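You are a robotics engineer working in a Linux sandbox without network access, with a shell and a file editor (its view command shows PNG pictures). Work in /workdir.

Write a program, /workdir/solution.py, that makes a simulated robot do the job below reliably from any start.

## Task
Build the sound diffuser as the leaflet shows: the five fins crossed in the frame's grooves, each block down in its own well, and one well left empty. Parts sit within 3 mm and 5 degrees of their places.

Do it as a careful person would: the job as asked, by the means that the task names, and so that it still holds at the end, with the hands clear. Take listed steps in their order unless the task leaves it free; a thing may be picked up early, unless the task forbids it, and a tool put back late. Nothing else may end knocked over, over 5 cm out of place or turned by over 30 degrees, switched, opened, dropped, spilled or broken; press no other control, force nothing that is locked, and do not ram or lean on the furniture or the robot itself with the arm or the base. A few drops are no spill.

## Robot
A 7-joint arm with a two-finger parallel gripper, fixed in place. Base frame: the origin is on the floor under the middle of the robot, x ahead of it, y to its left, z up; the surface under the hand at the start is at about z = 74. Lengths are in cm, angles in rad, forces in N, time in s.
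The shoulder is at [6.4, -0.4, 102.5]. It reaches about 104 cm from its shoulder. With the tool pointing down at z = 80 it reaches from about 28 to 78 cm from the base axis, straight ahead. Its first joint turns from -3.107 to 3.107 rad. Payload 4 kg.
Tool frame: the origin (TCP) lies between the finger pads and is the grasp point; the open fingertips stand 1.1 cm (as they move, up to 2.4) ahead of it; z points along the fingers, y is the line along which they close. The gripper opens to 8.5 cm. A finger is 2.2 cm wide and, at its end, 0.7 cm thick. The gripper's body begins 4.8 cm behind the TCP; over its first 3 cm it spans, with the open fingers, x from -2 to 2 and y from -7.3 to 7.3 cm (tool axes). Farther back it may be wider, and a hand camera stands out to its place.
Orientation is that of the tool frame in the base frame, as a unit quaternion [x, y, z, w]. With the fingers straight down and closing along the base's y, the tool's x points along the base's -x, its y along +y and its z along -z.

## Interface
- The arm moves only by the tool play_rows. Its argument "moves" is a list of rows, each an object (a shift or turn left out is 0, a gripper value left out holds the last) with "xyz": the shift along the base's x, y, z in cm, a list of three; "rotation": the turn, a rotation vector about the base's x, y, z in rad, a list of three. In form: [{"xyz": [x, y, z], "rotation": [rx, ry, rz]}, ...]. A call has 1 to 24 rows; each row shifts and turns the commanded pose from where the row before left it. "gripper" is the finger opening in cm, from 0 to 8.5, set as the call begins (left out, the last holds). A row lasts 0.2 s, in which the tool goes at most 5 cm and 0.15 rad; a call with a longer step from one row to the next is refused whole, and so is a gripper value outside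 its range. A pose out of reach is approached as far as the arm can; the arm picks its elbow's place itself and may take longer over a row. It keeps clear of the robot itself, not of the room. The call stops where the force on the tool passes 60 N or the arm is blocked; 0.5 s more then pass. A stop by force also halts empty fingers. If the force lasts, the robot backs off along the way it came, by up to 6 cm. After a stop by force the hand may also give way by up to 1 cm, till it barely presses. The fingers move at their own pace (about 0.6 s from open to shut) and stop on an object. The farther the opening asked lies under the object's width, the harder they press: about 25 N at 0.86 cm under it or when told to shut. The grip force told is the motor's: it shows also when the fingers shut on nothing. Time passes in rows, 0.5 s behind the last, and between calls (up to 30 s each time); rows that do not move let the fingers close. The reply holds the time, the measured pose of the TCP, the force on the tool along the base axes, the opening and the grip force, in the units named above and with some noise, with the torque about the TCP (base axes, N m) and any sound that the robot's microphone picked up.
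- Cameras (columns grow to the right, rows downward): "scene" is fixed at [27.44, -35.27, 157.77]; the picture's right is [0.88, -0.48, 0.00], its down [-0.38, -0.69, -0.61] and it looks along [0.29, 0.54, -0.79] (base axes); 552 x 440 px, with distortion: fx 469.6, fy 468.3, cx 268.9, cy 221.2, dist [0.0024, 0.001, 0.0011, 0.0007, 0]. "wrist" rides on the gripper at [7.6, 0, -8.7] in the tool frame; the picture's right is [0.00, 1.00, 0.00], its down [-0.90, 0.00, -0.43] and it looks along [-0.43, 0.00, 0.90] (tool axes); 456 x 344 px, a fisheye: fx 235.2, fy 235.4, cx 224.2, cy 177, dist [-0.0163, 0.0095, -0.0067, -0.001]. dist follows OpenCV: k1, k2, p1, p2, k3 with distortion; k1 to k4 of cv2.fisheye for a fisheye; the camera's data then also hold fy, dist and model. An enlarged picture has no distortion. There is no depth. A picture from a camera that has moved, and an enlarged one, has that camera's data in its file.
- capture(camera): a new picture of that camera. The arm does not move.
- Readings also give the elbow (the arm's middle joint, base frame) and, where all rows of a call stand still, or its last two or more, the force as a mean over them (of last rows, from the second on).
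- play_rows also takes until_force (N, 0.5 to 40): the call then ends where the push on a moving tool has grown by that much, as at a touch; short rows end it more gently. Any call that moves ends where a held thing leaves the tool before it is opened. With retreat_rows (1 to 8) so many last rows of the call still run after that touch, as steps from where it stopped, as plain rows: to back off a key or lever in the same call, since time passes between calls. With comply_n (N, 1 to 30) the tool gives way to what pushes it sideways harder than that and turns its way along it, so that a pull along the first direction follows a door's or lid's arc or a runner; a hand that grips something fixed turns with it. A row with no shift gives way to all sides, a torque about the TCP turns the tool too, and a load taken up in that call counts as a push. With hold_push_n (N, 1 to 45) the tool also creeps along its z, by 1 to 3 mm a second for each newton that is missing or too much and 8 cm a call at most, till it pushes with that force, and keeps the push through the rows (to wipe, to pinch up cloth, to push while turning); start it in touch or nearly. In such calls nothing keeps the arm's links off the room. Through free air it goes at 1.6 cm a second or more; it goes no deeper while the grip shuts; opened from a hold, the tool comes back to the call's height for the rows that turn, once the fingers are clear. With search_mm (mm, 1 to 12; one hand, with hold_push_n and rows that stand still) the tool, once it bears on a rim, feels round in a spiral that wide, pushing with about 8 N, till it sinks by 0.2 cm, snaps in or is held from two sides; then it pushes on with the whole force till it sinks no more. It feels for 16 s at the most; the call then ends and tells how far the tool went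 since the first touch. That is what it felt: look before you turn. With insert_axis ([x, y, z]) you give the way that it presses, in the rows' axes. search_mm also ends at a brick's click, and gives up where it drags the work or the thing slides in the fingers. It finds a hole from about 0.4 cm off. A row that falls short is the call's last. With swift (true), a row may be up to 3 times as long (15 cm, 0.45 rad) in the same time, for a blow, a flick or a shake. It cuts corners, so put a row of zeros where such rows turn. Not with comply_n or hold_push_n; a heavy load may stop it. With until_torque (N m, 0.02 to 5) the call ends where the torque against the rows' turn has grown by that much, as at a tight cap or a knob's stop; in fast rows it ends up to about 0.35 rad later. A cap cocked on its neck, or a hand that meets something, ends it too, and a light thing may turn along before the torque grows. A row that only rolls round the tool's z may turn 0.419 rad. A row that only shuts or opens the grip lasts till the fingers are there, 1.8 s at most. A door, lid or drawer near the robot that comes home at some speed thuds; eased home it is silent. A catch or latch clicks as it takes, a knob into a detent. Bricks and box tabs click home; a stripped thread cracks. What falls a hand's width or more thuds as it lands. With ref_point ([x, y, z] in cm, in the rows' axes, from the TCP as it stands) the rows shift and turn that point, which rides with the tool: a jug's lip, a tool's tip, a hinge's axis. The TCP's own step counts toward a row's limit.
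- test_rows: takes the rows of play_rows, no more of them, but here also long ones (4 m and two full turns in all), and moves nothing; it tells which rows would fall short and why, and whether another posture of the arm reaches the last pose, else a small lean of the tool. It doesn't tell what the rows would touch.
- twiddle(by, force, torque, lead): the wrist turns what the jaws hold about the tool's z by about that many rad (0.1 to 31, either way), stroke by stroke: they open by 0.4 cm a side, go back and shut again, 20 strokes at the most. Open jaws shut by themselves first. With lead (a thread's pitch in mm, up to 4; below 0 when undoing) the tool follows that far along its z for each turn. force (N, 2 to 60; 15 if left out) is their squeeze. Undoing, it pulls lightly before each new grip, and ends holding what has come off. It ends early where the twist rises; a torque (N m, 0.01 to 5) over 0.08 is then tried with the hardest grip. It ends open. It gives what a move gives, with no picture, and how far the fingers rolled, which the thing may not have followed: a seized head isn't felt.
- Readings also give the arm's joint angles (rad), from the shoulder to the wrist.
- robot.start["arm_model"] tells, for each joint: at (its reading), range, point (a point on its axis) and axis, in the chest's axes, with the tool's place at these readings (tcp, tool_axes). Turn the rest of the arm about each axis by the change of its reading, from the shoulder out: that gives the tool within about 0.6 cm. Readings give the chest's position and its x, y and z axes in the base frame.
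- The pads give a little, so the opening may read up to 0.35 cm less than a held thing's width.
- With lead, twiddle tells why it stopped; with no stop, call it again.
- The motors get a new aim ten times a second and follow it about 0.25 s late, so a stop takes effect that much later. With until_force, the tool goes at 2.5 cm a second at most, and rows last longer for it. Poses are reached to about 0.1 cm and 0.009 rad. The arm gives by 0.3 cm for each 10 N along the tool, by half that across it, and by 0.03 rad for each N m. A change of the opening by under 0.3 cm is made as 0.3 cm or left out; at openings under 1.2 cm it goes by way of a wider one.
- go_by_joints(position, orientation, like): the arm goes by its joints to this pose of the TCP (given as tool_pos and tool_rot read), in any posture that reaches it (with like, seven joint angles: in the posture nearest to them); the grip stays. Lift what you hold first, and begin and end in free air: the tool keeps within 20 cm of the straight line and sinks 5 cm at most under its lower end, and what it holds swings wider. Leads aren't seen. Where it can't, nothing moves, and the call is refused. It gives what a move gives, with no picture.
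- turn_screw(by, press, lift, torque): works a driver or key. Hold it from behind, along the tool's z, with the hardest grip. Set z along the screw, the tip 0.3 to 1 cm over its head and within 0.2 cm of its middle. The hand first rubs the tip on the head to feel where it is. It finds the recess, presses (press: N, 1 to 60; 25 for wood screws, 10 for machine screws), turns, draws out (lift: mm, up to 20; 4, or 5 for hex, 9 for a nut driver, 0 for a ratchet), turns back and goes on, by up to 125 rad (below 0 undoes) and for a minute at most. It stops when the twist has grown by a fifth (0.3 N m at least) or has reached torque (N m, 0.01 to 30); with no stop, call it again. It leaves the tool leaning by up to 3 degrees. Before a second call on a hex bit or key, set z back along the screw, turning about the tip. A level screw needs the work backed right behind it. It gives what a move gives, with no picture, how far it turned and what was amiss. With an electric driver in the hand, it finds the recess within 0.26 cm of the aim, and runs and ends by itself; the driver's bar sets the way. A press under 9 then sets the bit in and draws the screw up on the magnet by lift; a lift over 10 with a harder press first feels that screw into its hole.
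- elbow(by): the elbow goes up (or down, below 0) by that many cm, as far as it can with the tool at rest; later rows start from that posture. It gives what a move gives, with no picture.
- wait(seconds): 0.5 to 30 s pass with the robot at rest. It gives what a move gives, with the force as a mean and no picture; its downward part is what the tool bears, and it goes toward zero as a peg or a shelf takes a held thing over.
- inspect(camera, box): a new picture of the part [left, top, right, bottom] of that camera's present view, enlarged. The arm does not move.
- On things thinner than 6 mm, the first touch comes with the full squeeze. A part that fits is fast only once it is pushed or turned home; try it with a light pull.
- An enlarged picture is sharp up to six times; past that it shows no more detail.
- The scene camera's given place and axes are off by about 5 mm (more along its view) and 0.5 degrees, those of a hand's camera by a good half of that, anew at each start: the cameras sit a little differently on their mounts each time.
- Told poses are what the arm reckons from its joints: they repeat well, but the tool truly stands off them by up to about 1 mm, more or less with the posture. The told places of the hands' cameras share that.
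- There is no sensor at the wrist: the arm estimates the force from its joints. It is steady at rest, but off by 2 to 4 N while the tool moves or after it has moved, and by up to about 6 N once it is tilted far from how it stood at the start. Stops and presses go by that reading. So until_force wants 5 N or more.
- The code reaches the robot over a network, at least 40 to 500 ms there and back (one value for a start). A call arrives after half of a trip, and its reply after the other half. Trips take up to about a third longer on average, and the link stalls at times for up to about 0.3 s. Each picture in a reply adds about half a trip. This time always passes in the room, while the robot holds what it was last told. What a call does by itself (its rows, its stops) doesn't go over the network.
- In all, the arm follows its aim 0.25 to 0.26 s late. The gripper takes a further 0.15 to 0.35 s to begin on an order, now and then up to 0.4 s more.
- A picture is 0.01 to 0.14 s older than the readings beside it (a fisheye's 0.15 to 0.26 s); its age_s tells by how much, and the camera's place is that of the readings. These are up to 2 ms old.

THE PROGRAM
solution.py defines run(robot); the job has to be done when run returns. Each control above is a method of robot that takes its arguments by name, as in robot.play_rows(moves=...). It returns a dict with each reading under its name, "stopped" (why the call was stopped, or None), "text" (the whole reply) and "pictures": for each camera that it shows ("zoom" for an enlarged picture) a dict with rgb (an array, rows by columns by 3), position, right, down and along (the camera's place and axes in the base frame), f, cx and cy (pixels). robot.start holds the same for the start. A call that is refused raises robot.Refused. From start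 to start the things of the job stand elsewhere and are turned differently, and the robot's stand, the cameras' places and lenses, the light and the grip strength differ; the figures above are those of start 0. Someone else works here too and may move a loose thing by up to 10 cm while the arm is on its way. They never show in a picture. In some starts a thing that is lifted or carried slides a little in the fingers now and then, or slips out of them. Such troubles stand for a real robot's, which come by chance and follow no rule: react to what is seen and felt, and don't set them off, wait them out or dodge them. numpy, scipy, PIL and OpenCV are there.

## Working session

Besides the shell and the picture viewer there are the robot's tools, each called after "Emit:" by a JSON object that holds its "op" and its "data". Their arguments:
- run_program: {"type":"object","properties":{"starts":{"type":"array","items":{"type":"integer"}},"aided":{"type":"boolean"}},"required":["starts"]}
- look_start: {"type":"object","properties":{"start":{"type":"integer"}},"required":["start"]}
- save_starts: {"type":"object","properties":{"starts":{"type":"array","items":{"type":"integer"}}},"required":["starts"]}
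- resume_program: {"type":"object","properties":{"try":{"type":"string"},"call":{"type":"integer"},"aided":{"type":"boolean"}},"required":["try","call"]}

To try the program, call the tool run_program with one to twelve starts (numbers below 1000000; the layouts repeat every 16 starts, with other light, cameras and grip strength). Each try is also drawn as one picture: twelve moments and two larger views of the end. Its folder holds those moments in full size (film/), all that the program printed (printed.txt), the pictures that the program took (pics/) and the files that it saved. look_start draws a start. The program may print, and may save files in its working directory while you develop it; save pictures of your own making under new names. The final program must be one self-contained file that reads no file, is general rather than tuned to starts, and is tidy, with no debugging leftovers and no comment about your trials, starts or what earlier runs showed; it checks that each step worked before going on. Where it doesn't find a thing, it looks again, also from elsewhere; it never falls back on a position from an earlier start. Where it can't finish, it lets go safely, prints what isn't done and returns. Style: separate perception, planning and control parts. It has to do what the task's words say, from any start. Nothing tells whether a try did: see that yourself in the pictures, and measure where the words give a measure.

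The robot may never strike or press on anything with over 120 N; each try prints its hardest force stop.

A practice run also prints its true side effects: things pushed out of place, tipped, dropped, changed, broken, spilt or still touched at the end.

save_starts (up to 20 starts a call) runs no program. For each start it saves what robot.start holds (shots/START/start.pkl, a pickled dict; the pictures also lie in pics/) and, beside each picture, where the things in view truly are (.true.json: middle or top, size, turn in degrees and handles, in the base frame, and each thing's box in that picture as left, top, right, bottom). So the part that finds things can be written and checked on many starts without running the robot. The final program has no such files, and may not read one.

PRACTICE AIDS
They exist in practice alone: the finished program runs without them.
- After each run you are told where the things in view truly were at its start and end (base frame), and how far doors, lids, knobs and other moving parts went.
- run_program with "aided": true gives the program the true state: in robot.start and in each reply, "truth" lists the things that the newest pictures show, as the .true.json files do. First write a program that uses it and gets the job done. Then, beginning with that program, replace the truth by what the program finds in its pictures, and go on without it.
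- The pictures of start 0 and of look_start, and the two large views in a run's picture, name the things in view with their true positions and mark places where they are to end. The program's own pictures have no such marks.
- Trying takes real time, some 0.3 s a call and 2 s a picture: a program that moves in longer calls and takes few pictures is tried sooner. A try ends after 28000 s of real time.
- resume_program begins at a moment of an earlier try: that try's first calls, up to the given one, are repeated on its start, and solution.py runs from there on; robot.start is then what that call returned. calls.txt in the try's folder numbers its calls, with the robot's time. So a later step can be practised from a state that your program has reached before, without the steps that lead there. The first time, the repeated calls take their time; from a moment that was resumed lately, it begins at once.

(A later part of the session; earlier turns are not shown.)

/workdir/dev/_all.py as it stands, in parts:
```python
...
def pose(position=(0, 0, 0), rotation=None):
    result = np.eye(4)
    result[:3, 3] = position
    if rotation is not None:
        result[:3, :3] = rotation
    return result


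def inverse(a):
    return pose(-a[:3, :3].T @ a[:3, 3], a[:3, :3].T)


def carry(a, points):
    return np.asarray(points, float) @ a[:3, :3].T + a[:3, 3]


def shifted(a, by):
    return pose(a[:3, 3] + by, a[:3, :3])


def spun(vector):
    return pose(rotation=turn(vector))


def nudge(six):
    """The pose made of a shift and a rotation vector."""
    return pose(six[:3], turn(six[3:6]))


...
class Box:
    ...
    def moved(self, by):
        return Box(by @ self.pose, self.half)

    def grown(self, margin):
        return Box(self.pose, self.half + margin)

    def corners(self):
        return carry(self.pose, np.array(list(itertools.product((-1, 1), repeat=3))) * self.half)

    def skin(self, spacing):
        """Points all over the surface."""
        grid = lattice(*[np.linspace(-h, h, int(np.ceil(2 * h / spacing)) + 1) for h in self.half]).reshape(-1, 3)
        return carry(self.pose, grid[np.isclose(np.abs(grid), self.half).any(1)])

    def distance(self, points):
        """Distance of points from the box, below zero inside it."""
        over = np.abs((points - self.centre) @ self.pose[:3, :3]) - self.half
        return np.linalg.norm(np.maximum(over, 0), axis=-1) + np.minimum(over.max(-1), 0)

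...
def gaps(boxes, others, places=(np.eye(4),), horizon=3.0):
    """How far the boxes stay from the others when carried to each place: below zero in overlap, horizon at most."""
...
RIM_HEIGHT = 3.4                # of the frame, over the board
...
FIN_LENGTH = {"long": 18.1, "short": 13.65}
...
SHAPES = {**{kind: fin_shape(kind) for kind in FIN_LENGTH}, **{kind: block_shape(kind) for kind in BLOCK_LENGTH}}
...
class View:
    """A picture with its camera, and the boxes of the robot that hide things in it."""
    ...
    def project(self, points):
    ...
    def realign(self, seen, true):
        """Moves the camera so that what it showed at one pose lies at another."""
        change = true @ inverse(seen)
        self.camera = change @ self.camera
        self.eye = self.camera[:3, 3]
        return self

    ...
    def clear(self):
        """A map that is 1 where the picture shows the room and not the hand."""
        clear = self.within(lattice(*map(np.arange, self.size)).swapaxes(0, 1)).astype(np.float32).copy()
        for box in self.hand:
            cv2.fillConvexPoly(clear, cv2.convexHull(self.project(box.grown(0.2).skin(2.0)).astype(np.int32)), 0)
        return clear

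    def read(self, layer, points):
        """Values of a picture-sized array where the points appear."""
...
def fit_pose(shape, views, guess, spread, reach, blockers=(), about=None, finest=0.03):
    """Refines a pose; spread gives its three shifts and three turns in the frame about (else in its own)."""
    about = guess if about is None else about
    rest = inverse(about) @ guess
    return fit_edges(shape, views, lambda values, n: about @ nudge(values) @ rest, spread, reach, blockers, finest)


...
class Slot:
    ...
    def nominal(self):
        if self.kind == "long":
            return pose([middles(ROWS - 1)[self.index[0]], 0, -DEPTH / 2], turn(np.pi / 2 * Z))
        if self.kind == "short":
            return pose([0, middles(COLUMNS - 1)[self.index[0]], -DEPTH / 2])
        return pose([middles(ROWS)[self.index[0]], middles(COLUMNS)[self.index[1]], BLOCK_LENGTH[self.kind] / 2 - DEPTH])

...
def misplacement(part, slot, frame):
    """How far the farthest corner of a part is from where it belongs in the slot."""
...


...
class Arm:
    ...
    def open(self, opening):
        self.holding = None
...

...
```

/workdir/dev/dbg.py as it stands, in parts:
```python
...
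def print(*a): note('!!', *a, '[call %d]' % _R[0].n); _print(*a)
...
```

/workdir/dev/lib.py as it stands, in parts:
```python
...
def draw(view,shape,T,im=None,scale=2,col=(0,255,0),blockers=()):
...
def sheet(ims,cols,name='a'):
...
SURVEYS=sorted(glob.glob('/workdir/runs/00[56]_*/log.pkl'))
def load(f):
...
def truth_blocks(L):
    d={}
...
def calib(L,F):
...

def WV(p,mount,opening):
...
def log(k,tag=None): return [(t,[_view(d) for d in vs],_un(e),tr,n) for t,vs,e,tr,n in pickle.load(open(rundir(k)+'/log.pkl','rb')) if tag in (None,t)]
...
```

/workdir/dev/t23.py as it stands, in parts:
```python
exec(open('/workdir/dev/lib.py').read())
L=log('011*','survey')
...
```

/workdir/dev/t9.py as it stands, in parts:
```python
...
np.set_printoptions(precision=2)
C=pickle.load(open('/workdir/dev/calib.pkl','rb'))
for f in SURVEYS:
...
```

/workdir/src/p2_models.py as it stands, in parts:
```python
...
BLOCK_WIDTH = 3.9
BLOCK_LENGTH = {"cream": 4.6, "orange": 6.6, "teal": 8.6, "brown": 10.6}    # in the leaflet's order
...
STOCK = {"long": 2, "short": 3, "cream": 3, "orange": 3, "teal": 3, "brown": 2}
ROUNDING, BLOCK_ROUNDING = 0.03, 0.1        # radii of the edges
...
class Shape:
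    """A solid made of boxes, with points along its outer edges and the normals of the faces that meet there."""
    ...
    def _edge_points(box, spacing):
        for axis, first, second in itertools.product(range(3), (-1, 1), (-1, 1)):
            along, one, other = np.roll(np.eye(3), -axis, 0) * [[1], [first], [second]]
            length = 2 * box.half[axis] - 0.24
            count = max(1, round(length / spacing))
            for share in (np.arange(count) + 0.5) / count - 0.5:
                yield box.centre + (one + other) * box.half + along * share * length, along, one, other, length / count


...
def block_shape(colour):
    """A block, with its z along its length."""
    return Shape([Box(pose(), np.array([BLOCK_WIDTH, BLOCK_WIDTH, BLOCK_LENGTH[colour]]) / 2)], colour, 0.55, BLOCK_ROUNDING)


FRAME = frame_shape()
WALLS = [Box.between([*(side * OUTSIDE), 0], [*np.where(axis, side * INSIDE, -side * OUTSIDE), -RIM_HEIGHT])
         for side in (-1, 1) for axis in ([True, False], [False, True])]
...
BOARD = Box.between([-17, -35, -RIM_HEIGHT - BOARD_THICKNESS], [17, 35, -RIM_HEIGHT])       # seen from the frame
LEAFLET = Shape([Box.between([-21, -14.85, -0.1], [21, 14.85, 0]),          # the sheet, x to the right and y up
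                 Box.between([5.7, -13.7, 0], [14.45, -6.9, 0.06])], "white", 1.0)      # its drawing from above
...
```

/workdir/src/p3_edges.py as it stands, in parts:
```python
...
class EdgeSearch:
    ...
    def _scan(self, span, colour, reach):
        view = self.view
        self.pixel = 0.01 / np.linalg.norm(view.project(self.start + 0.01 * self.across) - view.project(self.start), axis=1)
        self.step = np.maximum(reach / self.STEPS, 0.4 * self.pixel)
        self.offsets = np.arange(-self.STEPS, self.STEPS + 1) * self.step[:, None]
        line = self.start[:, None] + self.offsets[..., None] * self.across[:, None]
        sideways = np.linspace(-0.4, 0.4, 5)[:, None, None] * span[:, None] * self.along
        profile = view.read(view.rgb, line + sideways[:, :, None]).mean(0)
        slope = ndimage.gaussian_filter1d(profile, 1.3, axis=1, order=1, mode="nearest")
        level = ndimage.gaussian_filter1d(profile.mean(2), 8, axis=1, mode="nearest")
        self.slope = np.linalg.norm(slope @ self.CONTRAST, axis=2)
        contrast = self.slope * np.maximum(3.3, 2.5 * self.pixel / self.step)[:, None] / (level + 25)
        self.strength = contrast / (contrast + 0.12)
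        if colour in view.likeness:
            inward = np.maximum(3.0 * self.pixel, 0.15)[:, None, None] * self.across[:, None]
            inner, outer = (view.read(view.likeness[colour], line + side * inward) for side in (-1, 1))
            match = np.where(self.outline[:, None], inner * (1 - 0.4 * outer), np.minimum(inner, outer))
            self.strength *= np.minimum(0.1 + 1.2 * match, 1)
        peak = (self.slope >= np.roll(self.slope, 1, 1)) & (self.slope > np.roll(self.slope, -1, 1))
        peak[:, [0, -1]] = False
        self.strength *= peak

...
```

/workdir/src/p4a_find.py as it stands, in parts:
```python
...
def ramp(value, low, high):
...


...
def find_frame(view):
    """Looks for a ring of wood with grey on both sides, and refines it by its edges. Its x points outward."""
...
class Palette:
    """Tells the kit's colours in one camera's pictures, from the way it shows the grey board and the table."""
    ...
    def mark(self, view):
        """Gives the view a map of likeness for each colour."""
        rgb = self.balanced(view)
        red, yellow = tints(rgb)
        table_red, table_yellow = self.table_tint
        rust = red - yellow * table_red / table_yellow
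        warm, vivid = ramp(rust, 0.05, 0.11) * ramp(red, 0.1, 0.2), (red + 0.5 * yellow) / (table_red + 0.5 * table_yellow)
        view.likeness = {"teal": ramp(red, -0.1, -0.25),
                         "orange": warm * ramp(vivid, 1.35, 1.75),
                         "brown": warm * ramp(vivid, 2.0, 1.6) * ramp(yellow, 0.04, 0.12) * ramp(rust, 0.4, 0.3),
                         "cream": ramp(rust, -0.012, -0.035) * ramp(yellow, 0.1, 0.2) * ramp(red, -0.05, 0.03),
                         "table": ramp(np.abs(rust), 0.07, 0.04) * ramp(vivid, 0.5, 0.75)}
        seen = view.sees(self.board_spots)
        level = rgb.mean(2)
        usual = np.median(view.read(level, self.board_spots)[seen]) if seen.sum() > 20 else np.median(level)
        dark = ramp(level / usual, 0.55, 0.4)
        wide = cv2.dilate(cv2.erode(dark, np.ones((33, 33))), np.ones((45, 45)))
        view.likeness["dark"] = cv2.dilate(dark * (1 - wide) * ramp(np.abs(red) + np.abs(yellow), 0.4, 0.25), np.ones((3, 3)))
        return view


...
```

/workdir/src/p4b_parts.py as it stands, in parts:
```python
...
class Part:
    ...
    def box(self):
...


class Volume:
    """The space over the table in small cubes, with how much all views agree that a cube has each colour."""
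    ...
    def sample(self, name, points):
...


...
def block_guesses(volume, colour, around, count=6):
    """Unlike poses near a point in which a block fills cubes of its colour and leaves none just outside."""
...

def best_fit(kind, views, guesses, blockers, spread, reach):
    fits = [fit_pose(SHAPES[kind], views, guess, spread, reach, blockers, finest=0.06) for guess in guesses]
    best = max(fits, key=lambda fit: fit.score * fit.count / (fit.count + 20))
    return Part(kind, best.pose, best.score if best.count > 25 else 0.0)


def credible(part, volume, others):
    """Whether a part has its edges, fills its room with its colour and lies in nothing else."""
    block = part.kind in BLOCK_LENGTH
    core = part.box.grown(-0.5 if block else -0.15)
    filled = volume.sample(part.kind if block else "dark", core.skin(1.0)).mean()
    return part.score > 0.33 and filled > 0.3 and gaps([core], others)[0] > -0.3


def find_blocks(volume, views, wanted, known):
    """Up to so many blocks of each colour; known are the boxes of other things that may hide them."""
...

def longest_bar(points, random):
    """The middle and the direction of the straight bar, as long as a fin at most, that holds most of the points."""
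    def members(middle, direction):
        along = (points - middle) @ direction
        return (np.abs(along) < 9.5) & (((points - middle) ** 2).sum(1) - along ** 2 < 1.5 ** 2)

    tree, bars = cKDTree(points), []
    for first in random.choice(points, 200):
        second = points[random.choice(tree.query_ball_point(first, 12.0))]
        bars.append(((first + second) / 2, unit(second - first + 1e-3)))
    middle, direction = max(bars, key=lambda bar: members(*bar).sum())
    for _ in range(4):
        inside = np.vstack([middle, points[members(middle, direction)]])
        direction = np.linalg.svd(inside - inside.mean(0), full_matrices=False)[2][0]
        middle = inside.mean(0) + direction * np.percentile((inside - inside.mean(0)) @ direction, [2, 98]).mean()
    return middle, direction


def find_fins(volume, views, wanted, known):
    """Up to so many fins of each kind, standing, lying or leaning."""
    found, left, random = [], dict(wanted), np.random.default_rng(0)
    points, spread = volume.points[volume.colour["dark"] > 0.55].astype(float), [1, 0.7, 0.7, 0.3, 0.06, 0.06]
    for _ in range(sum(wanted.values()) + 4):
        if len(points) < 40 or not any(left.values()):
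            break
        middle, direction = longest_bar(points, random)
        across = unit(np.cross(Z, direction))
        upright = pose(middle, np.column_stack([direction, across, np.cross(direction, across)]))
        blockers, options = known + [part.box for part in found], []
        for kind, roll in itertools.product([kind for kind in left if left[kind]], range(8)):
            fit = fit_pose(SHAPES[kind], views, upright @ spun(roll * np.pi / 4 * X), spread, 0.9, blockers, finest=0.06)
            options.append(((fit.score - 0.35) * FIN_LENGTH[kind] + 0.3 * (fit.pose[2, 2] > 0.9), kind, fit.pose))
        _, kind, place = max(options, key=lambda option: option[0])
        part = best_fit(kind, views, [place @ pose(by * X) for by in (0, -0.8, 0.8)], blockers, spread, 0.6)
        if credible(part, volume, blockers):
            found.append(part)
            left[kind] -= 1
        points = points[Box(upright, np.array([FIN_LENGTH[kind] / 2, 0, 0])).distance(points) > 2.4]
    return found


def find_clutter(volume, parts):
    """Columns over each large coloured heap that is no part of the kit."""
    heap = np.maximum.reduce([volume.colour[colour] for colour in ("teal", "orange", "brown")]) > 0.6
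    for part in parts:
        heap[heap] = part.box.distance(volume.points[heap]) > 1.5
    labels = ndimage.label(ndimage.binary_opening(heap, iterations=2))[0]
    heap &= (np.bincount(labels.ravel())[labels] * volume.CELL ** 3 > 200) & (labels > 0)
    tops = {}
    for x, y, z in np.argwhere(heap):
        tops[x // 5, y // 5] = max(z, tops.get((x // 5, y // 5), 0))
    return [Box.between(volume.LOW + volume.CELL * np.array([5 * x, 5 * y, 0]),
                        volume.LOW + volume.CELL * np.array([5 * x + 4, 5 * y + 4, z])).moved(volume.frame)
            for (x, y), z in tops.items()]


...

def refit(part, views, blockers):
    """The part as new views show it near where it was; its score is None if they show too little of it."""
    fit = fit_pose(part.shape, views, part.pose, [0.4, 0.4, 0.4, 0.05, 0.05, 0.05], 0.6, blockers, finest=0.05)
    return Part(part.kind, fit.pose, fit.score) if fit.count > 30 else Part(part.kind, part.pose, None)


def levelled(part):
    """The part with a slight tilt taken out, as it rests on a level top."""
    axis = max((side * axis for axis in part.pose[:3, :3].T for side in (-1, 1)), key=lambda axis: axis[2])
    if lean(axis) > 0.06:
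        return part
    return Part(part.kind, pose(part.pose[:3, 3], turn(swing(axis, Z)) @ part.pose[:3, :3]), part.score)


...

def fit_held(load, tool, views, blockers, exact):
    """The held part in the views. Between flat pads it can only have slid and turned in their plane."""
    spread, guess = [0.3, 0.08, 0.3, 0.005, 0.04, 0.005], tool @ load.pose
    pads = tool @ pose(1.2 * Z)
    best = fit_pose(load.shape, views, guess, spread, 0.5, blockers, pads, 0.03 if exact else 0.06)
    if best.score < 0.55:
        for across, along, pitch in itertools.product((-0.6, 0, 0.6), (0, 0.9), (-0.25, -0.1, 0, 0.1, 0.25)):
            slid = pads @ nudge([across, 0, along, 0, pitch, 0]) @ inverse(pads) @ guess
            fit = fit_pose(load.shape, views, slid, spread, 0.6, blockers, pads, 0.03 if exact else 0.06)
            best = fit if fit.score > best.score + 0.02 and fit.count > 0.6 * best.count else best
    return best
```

```bash
cd /workdir; python3 - <<'E'
import re
def sub(f,a,b,c=1):
    s=open(f).read(); assert a in s,(f,a); open(f,'w').write(s.replace(a,b,c))
f='src/p2_models.py'
sub(f,"count = max(1, round(length / spacing))","count = max(2, round(length / spacing))")
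sub(f,'''    return Shape([Box(pose(), np.array([BLOCK_WIDTH, BLOCK_WIDTH, BLOCK_LENGTH[colour]]) / 2)], colour, 0.55, BLOCK_ROUNDING)''',
'''    box = Box(pose(), np.array([BLOCK_WIDTH, BLOCK_WIDTH, BLOCK_LENGTH[colour]]) / 2)
    return Shape([box], "pale" if colour == "cream" else colour, 0.55, BLOCK_ROUNDING)''')
sub(f,'''LEAFLET = Shape(''','''CLIPS = [Box(pose([side * 5.5, 0, -0.8]), np.array([0.65, 0.9, 0.55])) for side in (-1, 1)]  # seen from their fin
LEAFLET = Shape(''')
f='src/p4a_find.py'
sub(f,'''                         "cream": ramp(rust, -0.012, -0.035) * ramp(yellow, 0.1, 0.2) * ramp(red, -0.05, 0.03),
''','''                         "cream": pale * ramp(cv2.GaussianBlur(rust, (0, 0), 1.2), -0.012, -0.035),
                         "pale": pale,
''')
sub(f,'''        view.likeness = {"teal"''','''        pale = ramp(rust, 0.12, 0.06) * ramp(yellow, 0.1, 0.2) * ramp(red, -0.05, 0.03)
        view.likeness = {"teal"''')
f='src/p4b_parts.py'
sub(f,'''    return part.score > 0.33''','''    note("      cand", part.kind, part.pose[:3, 3], round(part.score, 2), round(filled, 2), round(gaps([core], others)[0], 2))
    return part.score > 0.33''')
E
cat > dev/t24.py <<'E'
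exec(open('/workdir/dev/lib.py').read())
import sys
np.set_printoptions(precision=1)
N=[]
def note(*a): N.append(a)
C=pickle.load(open('/workdir/dev/calib.pkl','rb'))
def report(name,W,sv,F,T):
    N.clear(); V=Volume(W+[sv],F,[b.moved(F) for b in WALLS])
    B=find_blocks(V,W+[sv],{c:STOCK[c] for c in BLOCK_LENGTH},[b.moved(F) for b in WALLS])
    out=[]
    for _,k,p,s,f,g in N:
        d=min(np.linalg.norm(p-x['centre']) for x in T if k in x['name'])
        out.append(f"{k[0]} {s:.2f} {f:.2f}"+(f" d{d:.1f}" if d>0.3 else ''))
    print(name,len(B),' | '.join(out))
L=log('011*','survey'); vs,room=L[0][1],L[0][2]
P=Palette(vs[:-1],room.frame); [P.mark(v) for v in vs[:-1]]; Palette(vs[-1:],room.frame).mark(vs[-1])
report('011',vs[:-1],vs[-1],room.frame,[x for l in L[:2] for x in l[3]]+[dict(name='cream',centre=[44.3,28.8,77.4]),dict(name='cream',centre=[39.3,48.8,76.3])])
for f in SURVEYS:
    L,F=load(f); mount,F=C[f]
    W=[WV(p,mount,8.5) for t,p,r,tr in L if t in('blocks',)]
    P=Palette(W,F); [P.mark(v) for v in W]
    sv=View(L[-1][1]); fr=find_frame(sv); sv.realign(fit_pose(FRAME,[sv],fr.pose,[1,1,1,.01,.01,.01],.4,finest=.08).pose,F); PS=Palette([sv],F); PS.mark(sv)
    report(f[14:-8],W,sv,F,truth_blocks(L))
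E
python3 dev/t24.py
```

```text
011 11 b 0.32 0.89 d1.0 | b 0.47 0.79 | b 0.52 0.90 | t 0.60 0.96 | t 0.61 0.99 | t 0.59 1.00 | o 0.52 0.97 | o 0.60 0.91 | o 0.58 0.93 | c 0.46 0.61 | c 0.53 0.33 | c 0.51 0.48
005_start10 11 b 0.49 0.69 | b 0.29 0.16 d4.0 | b 0.19 0.15 d37.4 | b 0.17 0.18 d37.2 | b 0.24 0.15 d64.3 | b 0.18 0.16 d3.3 | b 0.30 0.28 d64.1 | b 0.36 0.37 d61.8 | t 0.65 0.98 | t 0.71 1.00 | t 0.58 0.94 | o 0.64 0.94 | o 0.68 0.98 | o 0.66 0.91 | c 0.57 0.80 | c 0.58 0.71 | c 0.65 0.55
006_start1 11 b 0.37 0.77 d2.6 | b 0.66 0.81 | t 0.72 0.99 | t 0.73 1.00 | t 0.55 0.85 | o 0.68 0.98 | o 0.69 0.97 | o 0.70 0.95 | c 0.59 0.53 | c 0.63 0.49 | c 0.62 0.53
006_start11 11 b 0.55 0.94 | b 0.53 0.95 | t 0.60 0.99 | t 0.64 1.00 | t 0.63 0.99 | o 0.57 0.99 | o 0.57 0.92 | o 0.57 0.99 | c 0.47 0.56 | c 0.51 0.49 | c 0.50 0.33
006_start13 11 b 0.59 0.88 | b 0.38 0.38 d0.5 | t 0.53 1.00 | t 0.56 0.98 | t 0.62 1.00 | o 0.59 0.98 | o 0.60 0.97 | o 0.64 0.95 | c 0.58 0.75 | c 0.53 0.93 | c 0.63 0.89
006_start22 11 b 0.66 0.48 | b 0.59 0.88 | t 0.59 0.98 | t 0.58 1.00 | t 0.65 1.00 | o 0.59 0.96 | o 0.66 0.98 | o 0.62 0.77 | c 0.55 0.92 | c 0.54 0.85 | c 0.60 0.88
006_start3 11 b 0.47 0.88 | b 0.48 0.84 | t 0.57 0.99 | t 0.62 0.97 | t 0.64 0.97 | o 0.63 0.94 | o 0.58 0.85 | o 0.64 0.82 | c 0.51 0.84 d0.3 | c 0.59 0.86 | c 0.58 0.87
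006_start4 11 b 0.55 0.88 | b 0.60 0.51 | t 0.57 0.99 | t 0.63 1.00 | t 0.64 1.00 | o 0.58 0.98 | o 0.56 0.95 | o 0.58 0.96 d0.4 | c 0.48 0.86 | c 0.43 0.87 d0.3 | c 0.52 0.79
006_start8 11 b 0.51 0.82 | b 0.24 0.58 d6.5 | b 0.26 0.25 d69.8 | b 0.27 0.74 d4.4 | b 0.32 0.63 d63.0 | b 0.33 0.59 d63.9 | t 0.63 0.99 | t 0.65 0.99 | t 0.63 0.98 | o 0.59 0.97 | o 0.58 1.00 | o 0.59 0.89 | c 0.49 0.68 | c 0.56 0.63 | c 0.57 0.59
006_start9 10 b 0.53 0.86 | b 0.35 0.15 d67.1 | b 0.32 0.30 d63.1 | b 0.43 0.27 d61.5 | b 0.23 0.63 d4.3 | b 0.35 0.13 d57.9 | b 0.39 0.25 d63.1 | b 0.21 0.18 d56.4 | t 0.63 0.99 | t 0.61 0.98 | t 0.56 0.94 | o 0.54 0.93 | o 0.57 0.95 | o 0.58 0.92 | c 0.52 0.67 | c 0.58 0.60 | c 0.55 0.53
```

```bash
cd /workdir; python3 - <<'E'
s=open('src/p4b_parts.py').read()
a=s.index('def best_fit('); b=s.index('def longest_bar(')
s=s[:a]+'''def best_fit(shape, views, guesses, spread, reach, blockers, about=None, finest=0.06):
    fits = [fit_pose(shape, views, guess, spread, reach, blockers, about, finest) for guess in guesses]
    return max(fits, key=lambda fit: fit.score * fit.count / (fit.count + 20))


def credit(part, volume, others):
    """How surely a part is there, by its edges and by the colour that fills its room: about 1 or more if sure."""
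    block = part.kind in BLOCK_LENGTH
    core = part.box.grown(-0.5 if block else -0.15)
    filled = volume.sample(part.kind if block else "dark", core.skin(1.0)).mean()
    note("      cand", part.kind, part.pose[:3, 3], round(part.score, 2), round(filled, 2), round(gaps([core], others)[0], 2))
    return 0.0 if gaps([core], others)[0] < -0.3 else part.score / 0.42 * min(1.0, filled / 0.35)


def fit_block(volume, colour, views, around, blockers):
    """The block of a colour that suits the views best near a point."""
    shape, spread = SHAPES[colour], [1, 1, 1, 0.2, 0.2, 0.2]
    fit = best_fit(shape, views, block_guesses(volume, colour, around), spread, 1.2, blockers)
    guesses = [fit.pose @ pose(by * Z) for by in (0, -1.2, 1.2)]
    if colour == "cream":       # nearly a cube
        guesses += [fit.pose @ spun(axis * np.pi / 2) for axis in (X, Y)]
    if fit.score < 0.5:
        foot = carry(fit.pose, shape.hull.corners())[:, 2].min() - (volume.frame[2, 3] - RIM_HEIGHT)
        guesses += [shifted(fit.pose, by - foot * Z) @ spun(spin * Z) for by in (0 * X, X, Y, -X, -Y) for spin in (0, 0.8)]
    fit = best_fit(shape, views, guesses, spread, 0.8, blockers)
    return Part(colour, fit.pose, fit.score if fit.count > 25 else 0.0)


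def find_blocks(volume, views, wanted, known):
    """Up to so many blocks of each colour, and whether all are sure; known are the boxes of other things."""
    found, sure = [], True
    for colour in ("teal", "orange", "brown", "cream"):
        core, ring = (ndimage.uniform_filter(volume.colour[colour], size) for size in (5, 15))
        promise, left, doubtful = core - ring, wanted[colour], []
        while left and len(doubtful) < 6 and promise.max() > 0.08:
            around, blockers = volume.points.reshape(-1, 3)[promise.argmax()], known + [part.box for part in found]
            part = fit_block(volume, colour, views, around, blockers)
            promise[np.linalg.norm(volume.points - around, axis=-1) < 3.0] = 0
            if credit(part, volume, blockers) > 1:
                promise[part.box.distance(volume.points) < 1.5] = 0
                found.append(part)
                left -= 1
            else:
                doubtful.append(part)
        sure = sure and not left
        for _ in range(min(left, len(doubtful))):
            credits = [credit(part, volume, known + [other.box for other in found]) for part in doubtful]
            if max(credits) > 0.6:
                found.append(doubtful[np.argmax(credits)])
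    return found, sure


'''+s[b:]
a=s.index('        _, kind, place = max(options'); b=s.index('def find_clutter(')
s=s[:a]+'''        _, kind, place = max(options, key=lambda option: option[0])
        fit = best_fit(SHAPES[kind], views, [place @ pose(by * X) for by in np.arange(-3, 4) * 0.4], spread, 0.5, blockers)
        if credit(Part(kind, fit.pose, fit.score), volume, blockers) > 0.75:
            found.append(Part(kind, fit.pose, fit.score))
            left[kind] -= 1
        points = points[Box(upright, np.array([FIN_LENGTH[kind] / 2, 0, 0])).distance(points) > 2.4]
    return found


'''+s[b:]
a=s.index('def refit('); b=s.index('def levelled(')
s=s[:a]+'''def has_gone(part, views, blockers):
    """Whether views that should show a part plainly have next to none of its edges."""
    fit = fit_pose(part.shape, views, part.pose, [0.2, 0.2, 0.2, 0.02, 0.02, 0.02], 0.5, blockers, finest=0.08)
    note("      there?", part.kind, round(fit.score, 2), round(part.score, 2), fit.count, fit.values[:3])
    return fit.count > 30 and fit.score < min(0.28, 0.55 * part.score)


def fit_seated(slot, views, frame, blockers, finest=0.03):
    """The part that sits in a slot as the views have it, or None."""
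    spread = [0.15, 0.15, 0.3, 0.02, 0.02, 0.02]
    fit = fit_pose(SHAPES[slot.kind], views, frame @ slot.nominal(), spread, 0.4, blockers, finest=finest)
    part = Part(slot.kind, fit.pose, fit.score)
    note("    sits", slot, fit.values[:3], fit.values[3:] * 1000, round(fit.score, 2), fit.count, len(views))
    return part if fit.score > 0.33 and misplacement(part, slot, frame) < 0.4 else None


'''+s[b:]
a=s.index('def fit_held(')
s=s[:a]+'''def fit_held(load, tool, views, blockers, finest):
    """The held part in the views. Between flat pads it can only have slid and turned in their plane."""
    pads, spread = tool @ pose(1.2 * Z), [0.3, 0.08, 0.3, 0.005, 0.04, 0.005]

    def slid(place, across, along=(0,), pitch=(0,)):
        return [pads @ nudge([x, 0, z, 0, angle, 0]) @ inverse(pads) @ place
                for x, z, angle in itertools.product(across, along, pitch)]

    fit = fit_pose(load.shape, views, tool @ load.pose, spread, 0.5, blockers, pads, finest)
    if fit.score < 0.55:
        guesses = slid(tool @ load.pose, (-1, 0, 1), (-0.4, 0.4, 1.2), (-0.3, -0.12, 0, 0.12, 0.3))
        fit = best_fit(load.shape, views, [fit.pose] + guesses, spread, 0.7, blockers, pads, finest)
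    lengthwise = [fit.pose @ pose(by * X) for by in (-0.9, -0.6, -0.3, 0, 0.3, 0.6, 0.9)]
    guesses = lengthwise if load.kind in FIN_LENGTH else slid(fit.pose, [0], (-0.5, 0, 0.5))
    return best_fit(load.shape, views, guesses, spread, 0.25, blockers, pads, finest)


'''
open('src/p4b_parts.py','w').write(s)
E
cat > dev/t21.py <<'E'
exec(open('/workdir/dev/lib.py').read())
import sys
np.set_printoptions(precision=2)
L=log(sys.argv[1],'gauge')
for tag,views,(load,tool,frame,fp,others),tr,n in L:
    if frame is None: continue
    t0=time.time(); f=fit_held(load,tool,views,others+[b.moved(frame) for b in WALLS],0.03)
    t=min([x for x in tr if 'fin' in x['name'] or 'block' in x['name']],key=lambda x:np.linalg.norm(np.array(x['centre'])-fp[:3,3]))
    h=inverse(tool)@f.pose
    print(n,load.kind,'err',(f.pose[:3,3]-frame[:3,3]-(np.array(t['centre'])-[60.7,14,78.3])).round(1),'in hand',h[:3,3],round(f.score,2),round(time.time()-t0,1))
E
python3 dev/t21.py '011*'
```

```text
22 long err [-0.  -0.2  0.2] in hand [-0.24 -0.02  1.84] 0.7 0.3
24 long err [-0. -0. -0.] in hand [-0.1   0.01  1.99] 0.69 0.3
27 long err [0. 0. 0.] in hand [-0.06  0.01  1.9 ] 0.68 0.3
37 long err [ 0.  -0.1  0.1] in hand [-0.23 -0.08  1.9 ] 0.71 0.3
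39 long err [-0.  -0.1  0.1] in hand [-0.25 -0.05  1.86] 0.7 0.3
43 long err [-0.  -0.1  0.1] in hand [-0.23 -0.09  1.91] 0.71 0.3
46 long err [-0.  -0.   0.2] in hand [-0.23 -0.1   1.93] 0.7 0.3
48 long err [ 0.  -0.   0.1] in hand [-0.24 -0.08  1.94] 0.71 0.3
51 long err [-0.  -0.1  0.1] in hand [-0.24 -0.1   1.9 ] 0.71 0.3
60 short err [ 0.1 -0.   0.1] in hand [0.26 0.   1.74] 0.73 0.2
62 short err [ 0.  -0.1  0.1] in hand [ 0.27 -0.01  1.77] 0.74 0.2
65 short err [ 0.  -0.1  0. ] in hand [ 0.32 -0.01  1.64] 0.71 0.2
68 short err [ 0.1 -0.1  0.1] in hand [0.32 0.02 1.64] 0.68 0.2
77 short err [ 0. -0.  0.] in hand [ 0.49 -0.01  2.32] 0.72 0.3
79 short err [ 0.  -0.1  0.1] in hand [0.46 0.01 2.27] 0.7 0.2
82 short err [-0.1  0.   0.1] in hand [ 0.4  -0.01  2.26] 0.69 0.2
85 short err [0. 0. 0.] in hand [ 0.47 -0.03  2.33] 0.67 0.2
94 short err [ 0. -0.  0.] in hand [ 0.59 -0.01  2.16] 0.72 0.2
96 short err [0.  0.  0.1] in hand [ 0.6  -0.03  2.1 ] 0.72 0.3
99 short err [0.  0.  0.1] in hand [0.6  0.01 2.16] 0.7 0.2
102 short err [-0.   0.   0.1] in hand [0.57 0.01 2.06] 0.73 0.2
104 short err [-0.1  0.   0.1] in hand [0.5  0.02 2.1 ] 0.71 0.3
108 short err [-0.1  0.   0.1] in hand [ 0.51 -0.02  2.1 ] 0.71 0.3
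111 short err [-0.   0.   0.1] in hand [0.54 0.02 2.14] 0.71 0.2
113 short err [-0.   0.   0.1] in hand [ 0.61 -0.    2.11] 0.7 0.2
117 short err [0.  0.  0.1] in hand [ 0.54 -0.01  2.13] 0.7 0.2
120 short err [-0. -0.  0.] in hand [0.53 0.01 2.2 ] 0.71 0.3
122 short err [ 0.  -0.   0.1] in hand [ 0.58 -0.01  2.04] 0.71 0.2
126 short err [-0.1 -0.1  0.1] in hand [ 0.52 -0.01  2.08] 0.69 0.2
129 short err [-0.   0.   0.1] in hand [ 0.61 -0.    2.14] 0.7 0.2
131 short err [-0.1  0.   0.1] in hand [0.49 0.01 2.05] 0.71 0.3
135 short err [ 0.  -0.   0.1] in hand [ 0.58 -0.01  2.08] 0.71 0.2
138 short err [ 0.  -0.   0.1] in hand [ 0.61 -0.01  2.13] 0.69 0.2
140 short err [-0.1  0.   0.1] in hand [ 0.55 -0.03  2.04] 0.7 0.2
143 short err [ 0. -0.  0.] in hand [ 0.6  -0.03  2.03] 0.7 0.2
146 short err [0.2 0.  0.1] in hand [ 0.76 -0.01  2.05] 0.68 0.2
170 cream err [-0.1 -0.1  0.1] in hand [0.25 0.02 3.32] 0.72 0.1
179 cream err [-0.1  0.1  0.1] in hand [0.18 0.02 3.25] 0.72 0.1
202 cream err [-0.   0.   0.1] in hand [-0.01  0.05  3.34] 0.76 0.1
211 orange err [-0.1 -0.   0.1] in hand [0.11 0.02 2.82] 0.75 0.1
213 orange err [-0.1 -0.1  0. ] in hand [0.07 0.   2.79] 0.77 0.1
222 orange err [-0.1  0.   0.2] in hand [0.   0.03 2.87] 0.73 0.1
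224 orange err [-0.1  0.   0. ] in hand [0.03 0.04 2.84] 0.73 0.1
```

```bash
cd /workdir; cat > dev/t25.py <<'E'
exec(open('/workdir/dev/lib.py').read())
import sys
L=log('011*','gauge'); ims=[];ims2=[]
for tag,views,(load,tool,frame,fp,others),tr,n in L:
    if n not in (22,24,104,113,143,146): continue
    f=fit_held(load,tool,views,others+[b.moved(frame) for b in WALLS],0.03)
    h=load.shape.hull.half; 
    end=max([carry(f.pose,h*[s,0,1]) for s in (-1,1)],key=lambda p:p@tool[:3,0])
    for v,o in ((views[0],ims),(views[-1],ims2)):
        im=draw(v,load.shape,f.pose,scale=4,blockers=others); c=(v.project(end[None])[0]*4).astype(int)
        im=cv2.copyMakeBorder(im,200,200,200,200,0); o.append(cv2.convertScaleAbs(im[c[1]+50:c[1]+400,c[0]+50:c[0]+350],alpha=1.5))
sheet(ims+ims2,6)
E
python3 dev/t25.py
```

```text
(no output)
```

View /workdir/pics/a.png

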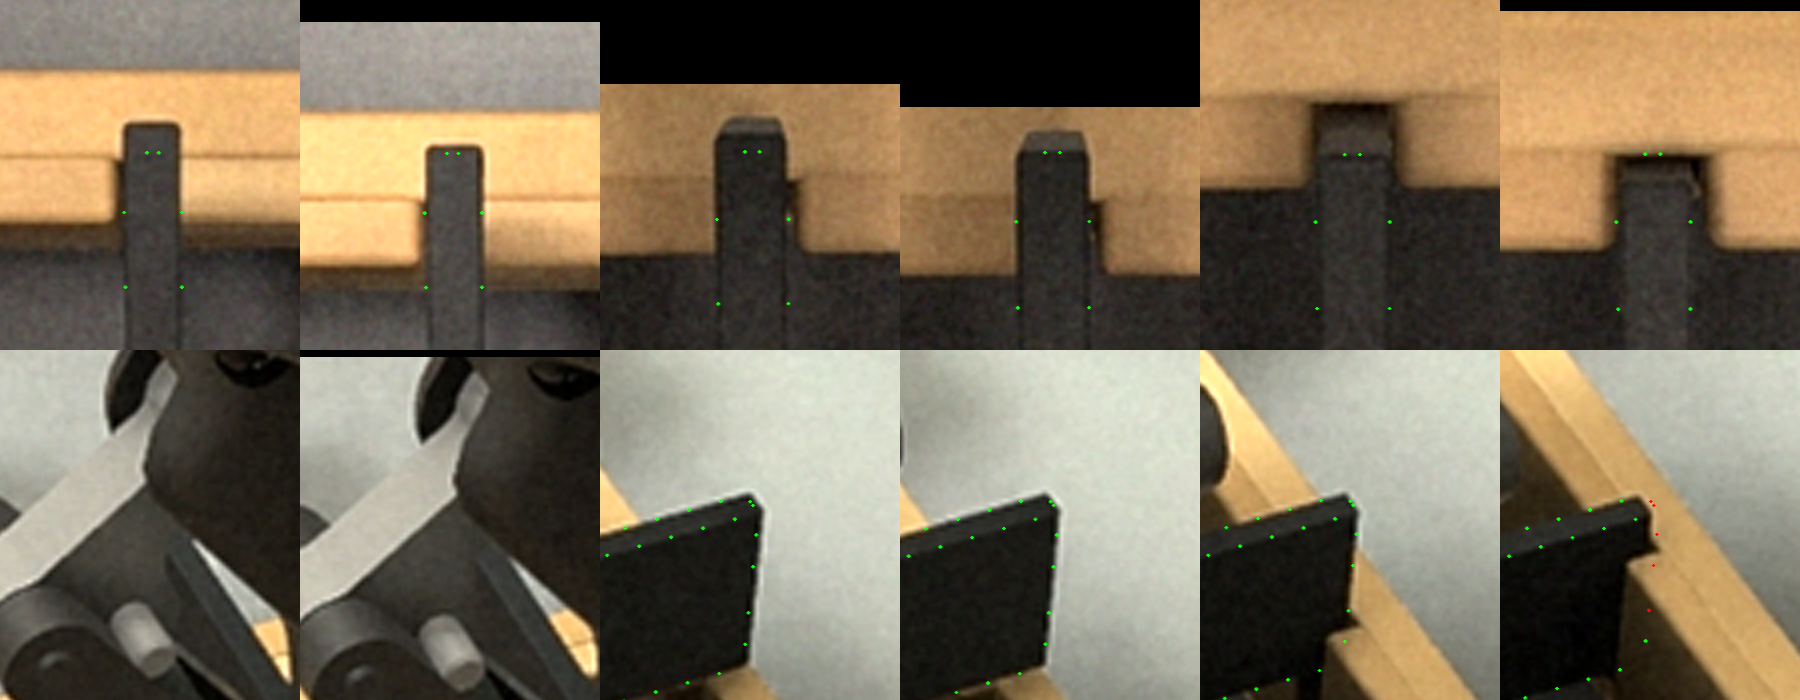

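```bash
cd /workdir; python3 - <<'E'
def sub(f,a,b,c=1):
    s=open(f).read(); assert a in s,(f,a); open(f,'w').write(s.replace(a,b,c))
f='src/p2_models.py'
sub(f,"count = max(2, round(length / spacing))","count = max(3, round(length / spacing))")
sub(f,'''                yield box.centre + (one + other) * box.half + along * share * length, along, one, other, length / count''',
'''                point = box.centre + (one + other) * box.half + along * share * length
                yield point, along, one, other, max(length / count, 0.25)''')
f='src/p3_edges.py'
sub(f,'''        contrast = self.slope * np.maximum(3.3, 2.5 * self.pixel / self.step)[:, None] / (level + 25)
        self.strength = contrast / (contrast + 0.12)''','''        over_grain = np.maximum(self.slope - 2.5 * np.percentile(self.slope, 30), 0)
        contrast = over_grain * np.maximum(3.3, 2.5 * self.pixel / self.step)[:, None] / (level + 25)
        self.strength = contrast / (contrast + 0.09)''')
E
python3 dev/t21.py '011*' | awk '{printf "%s  ||  ", $0; if (NR%2==0) print ""}' | sed 's/in hand//g; s/  */ /g'; python3 dev/t24.py
```

```text
22 long err [ 0. -0.2 0.1] [-0.19 -0.01 1.89] 0.64 0.3 || 24 long err [ 0. 0. -0.] [-0.08 0.01 1.98] 0.67 0.3 || 
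27 long err [ 0. 0. -0.] [-0.06 0.03 1.95] 0.63 0.3 || 37 long err [ 0. -0.1 0.1] [-0.22 -0.08 1.91] 0.65 0.3 || 
39 long err [-0. -0.1 0.1] [-0.26 -0.05 1.85] 0.66 0.3 || 43 long err [-0. -0.1 0.1] [-0.22 -0.09 1.93] 0.66 0.3 || 
46 long err [-0. -0. 0.2] [-0.23 -0.09 1.93] 0.64 0.3 || 48 long err [ 0. -0. 0.1] [-0.24 -0.08 1.95] 0.65 0.3 || 
51 long err [-0. -0.1 0.1] [-0.25 -0.1 1.89] 0.65 0.3 || 60 short err [ 0.1 -0. 0.1] [0.26 0. 1.74] 0.7 0.3 || 
62 short err [ 0. -0.1 0.1] [ 0.26 -0.01 1.77] 0.7 0.3 || 65 short err [ 0.1 -0.1 0. ] [ 0.37 -0.02 1.66] 0.64 0.2 || 
68 short err [ 0.1 -0.1 0.1] [0.32 0.02 1.64] 0.63 0.2 || 77 short err [ 0. -0. 0.] [ 0.49 -0.01 2.32] 0.66 0.3 || 
79 short err [ 0.1 -0.1 0.1] [0.49 0.01 2.27] 0.67 0.3 || 82 short err [-0. 0. 0.1] [ 0.48 -0.01 2.26] 0.62 0.3 || 
85 short err [ 0. 0. -0.] [ 0.48 -0.03 2.33] 0.63 0.2 || 94 short err [-0. -0. 0.] [ 0.58 -0.01 2.15] 0.69 0.3 || 
96 short err [-0. 0. 0.1] [ 0.55 -0.03 2.09] 0.69 0.3 || 99 short err [-0. 0. 0.1] [0.58 0.01 2.15] 0.65 0.3 || 
102 short err [-0. 0. 0.1] [0.56 0.01 2.06] 0.69 0.3 || 104 short err [-0.1 0. 0.1] [0.52 0.02 2.1 ] 0.68 0.3 || 
108 short err [-0. 0. 0.1] [ 0.54 -0.02 2.1 ] 0.67 2.3 || 111 short err [-0. 0. 0.1] [0.56 0.01 2.14] 0.66 0.3 || 
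113 short err [-0. 0. 0.1] [ 0.59 -0. 2.1 ] 0.67 2.3 || 117 short err [-0. 0. 0.1] [ 0.5 -0.01 2.12] 0.66 0.3 || 
120 short err [-0. -0. 0.] [0.51 0.01 2.2 ] 0.67 0.3 || 122 short err [ 0. -0. 0.1] [ 0.57 -0.01 2.04] 0.68 0.3 || 
126 short err [-0.1 -0.1 0.1] [ 0.55 -0.01 2.08] 0.65 2.2 || 129 short err [-0. 0. 0.1] [ 0.61 -0. 2.14] 0.65 0.3 || 
131 short err [-0.1 0. 0.1] [0.49 0.01 2.05] 0.68 0.3 || 135 short err [-0. -0. 0.1] [ 0.58 -0.01 2.08] 0.65 0.3 || 
138 short err [ 0. -0. 0.1] [ 0.61 -0.01 2.12] 0.64 0.3 || 140 short err [-0.1 0. 0.1] [ 0.54 -0.03 2.04] 0.66 0.3 || 
143 short err [-0. -0. 0.] [ 0.57 -0.02 2.03] 0.65 0.2 || 146 short err [0.1 0. 0.1] [ 0.67 -0. 2.04] 0.65 0.2 || 
170 cream err [-0.1 -0.1 0.1] [0.25 0.02 3.32] 0.72 0.1 || 179 cream err [-0.1 0.1 0.1] [0.19 0.02 3.24] 0.72 0.1 || 
202 cream err [-0. 0. 0.1] [-0.01 0.05 3.35] 0.77 0.1 || 211 orange err [-0.1 -0.1 0.1] [0.1 0.02 2.83] 0.76 0.1 || 
213 orange err [-0.1 -0.1 0. ] [0.07 0. 2.79] 0.77 0.1 || 222 orange err [-0.1 0. 0.2] [0. 0.03 2.87] 0.74 0.1 || 
224 orange err [-0.1 0. 0. ] [0.03 0.04 2.84] 0.72 0.1 || 011 2 t 0.57 0.96 | t 0.59 0.99 | t 0.57 1.00 | o 0.50 0.97 | o 0.59 0.91 | o 0.57 0.93 | b 0.42 0.90 | b 0.53 0.79 | c 0.44 0.59 | c 0.52 0.34 | c 0.49 0.47
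005_start10 2 t 0.63 0.98 | t 0.71 1.00 | t 0.56 0.94 | o 0.63 0.95 | o 0.68 0.98 | o 0.66 0.91 | b 0.55 0.69 | b 0.28 0.16 d4.1 | b 0.17 0.14 d37.4 | b 0.22 0.17 d65.4 | b 0.16 0.15 d35.2 | b 0.20 0.17 d3.3 | b 0.29 0.31 d64.4 | b 0.28 0.16 d4.1 | b 0.17 0.14 d37.4 | b 0.22 0.17 d65.4 | b 0.16 0.15 d35.2 | b 0.20 0.17 d3.3 | b 0.29 0.31 d64.4 | c 0.55 0.79 | c 0.57 0.70 | c 0.65 0.55
006_start1 2 t 0.71 0.99 | t 0.72 1.00 | t 0.54 0.85 | o 0.67 0.99 | o 0.69 0.98 | o 0.70 0.95 | b 0.63 0.79 | b 0.62 0.81 | c 0.57 0.53 | c 0.62 0.48 | c 0.60 0.52
006_start11 2 t 0.60 0.99 | t 0.64 1.00 | t 0.62 0.99 | o 0.57 0.99 | o 0.56 0.92 | o 0.54 0.99 | b 0.56 0.94 | b 0.50 0.96 | c 0.44 0.56 | c 0.49 0.48 | c 0.49 0.33 d0.3
006_start13 2 t 0.53 1.00 | t 0.56 0.98 | t 0.63 1.00 | o 0.59 0.98 | o 0.59 0.97 | o 0.64 0.95 | b 0.62 0.88 | b 0.49 0.37 | c 0.57 0.75 | c 0.52 0.93 | c 0.61 0.89
006_start22 2 t 0.59 0.98 | t 0.57 1.00 | t 0.67 1.00 | o 0.59 0.96 | o 0.67 0.98 | o 0.62 0.77 | b 0.65 0.48 | b 0.62 0.87 | c 0.54 0.92 | c 0.54 0.85 | c 0.59 0.88
006_start3 2 t 0.57 0.99 | t 0.62 0.97 | t 0.64 0.97 | o 0.63 0.94 | o 0.57 0.85 | o 0.63 0.83 | b 0.51 0.86 | b 0.55 0.85 | c 0.50 0.84 d0.3 | c 0.59 0.85 | c 0.58 0.87
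006_start4 2 t 0.55 0.99 | t 0.62 1.00 | t 0.62 1.00 | o 0.57 0.98 | o 0.56 0.95 | o 0.56 0.96 d0.4 | b 0.59 0.89 | b 0.57 0.50 | c 0.44 0.86 | c 0.37 0.88 | c 0.48 0.79 | c 0.38 0.88 | c 0.52 0.80 | c 0.38 0.87 d0.3 | c 0.50 0.85 | c 0.38 0.87 d0.3 | c 0.37 0.88 | c 0.38 0.88 | c 0.52 0.80 | c 0.38 0.87 d0.3 | c 0.50 0.85 | c 0.38 0.87 d0.3
006_start8 2 t 0.62 0.99 | t 0.65 0.99 | t 0.62 0.98 | o 0.58 0.97 | o 0.58 1.00 | o 0.59 0.89 | b 0.58 0.82 | b 0.55 0.82 | b 0.19 0.24 d69.9 | b 0.22 0.64 d4.0 | b 0.16 0.62 d62.8 | b 0.17 0.42 d66.7 | b 0.18 0.17 d71.4 | b 0.55 0.82 | b 0.19 0.24 d69.9 | b 0.22 0.64 d4.0 | b 0.16 0.62 d62.8 | b 0.17 0.42 d66.7 | b 0.18 0.17 d71.4 | c 0.46 0.69 | c 0.54 0.63 | c 0.55 0.59
006_start9 2 t 0.63 0.99 | t 0.61 0.98 | t 0.55 0.95 | o 0.53 0.93 | o 0.57 0.95 | o 0.58 0.92 | b 0.62 0.86 | b 0.21 0.18 d65.4 | b 0.19 0.23 d64.2 | b 0.27 0.26 d61.8 | b 0.68 0.85 | b 0.23 0.13 d57.2 | b 0.22 0.16 d67.5 | b 0.21 0.18 d65.4 | b 0.19 0.23 d64.2 | b 0.27 0.26 d61.8 | b 0.68 0.85 | b 0.23 0.13 d57.2 | b 0.22 0.16 d67.5 | c 0.50 0.67 | c 0.58 0.60 | c 0.54 0.53
```

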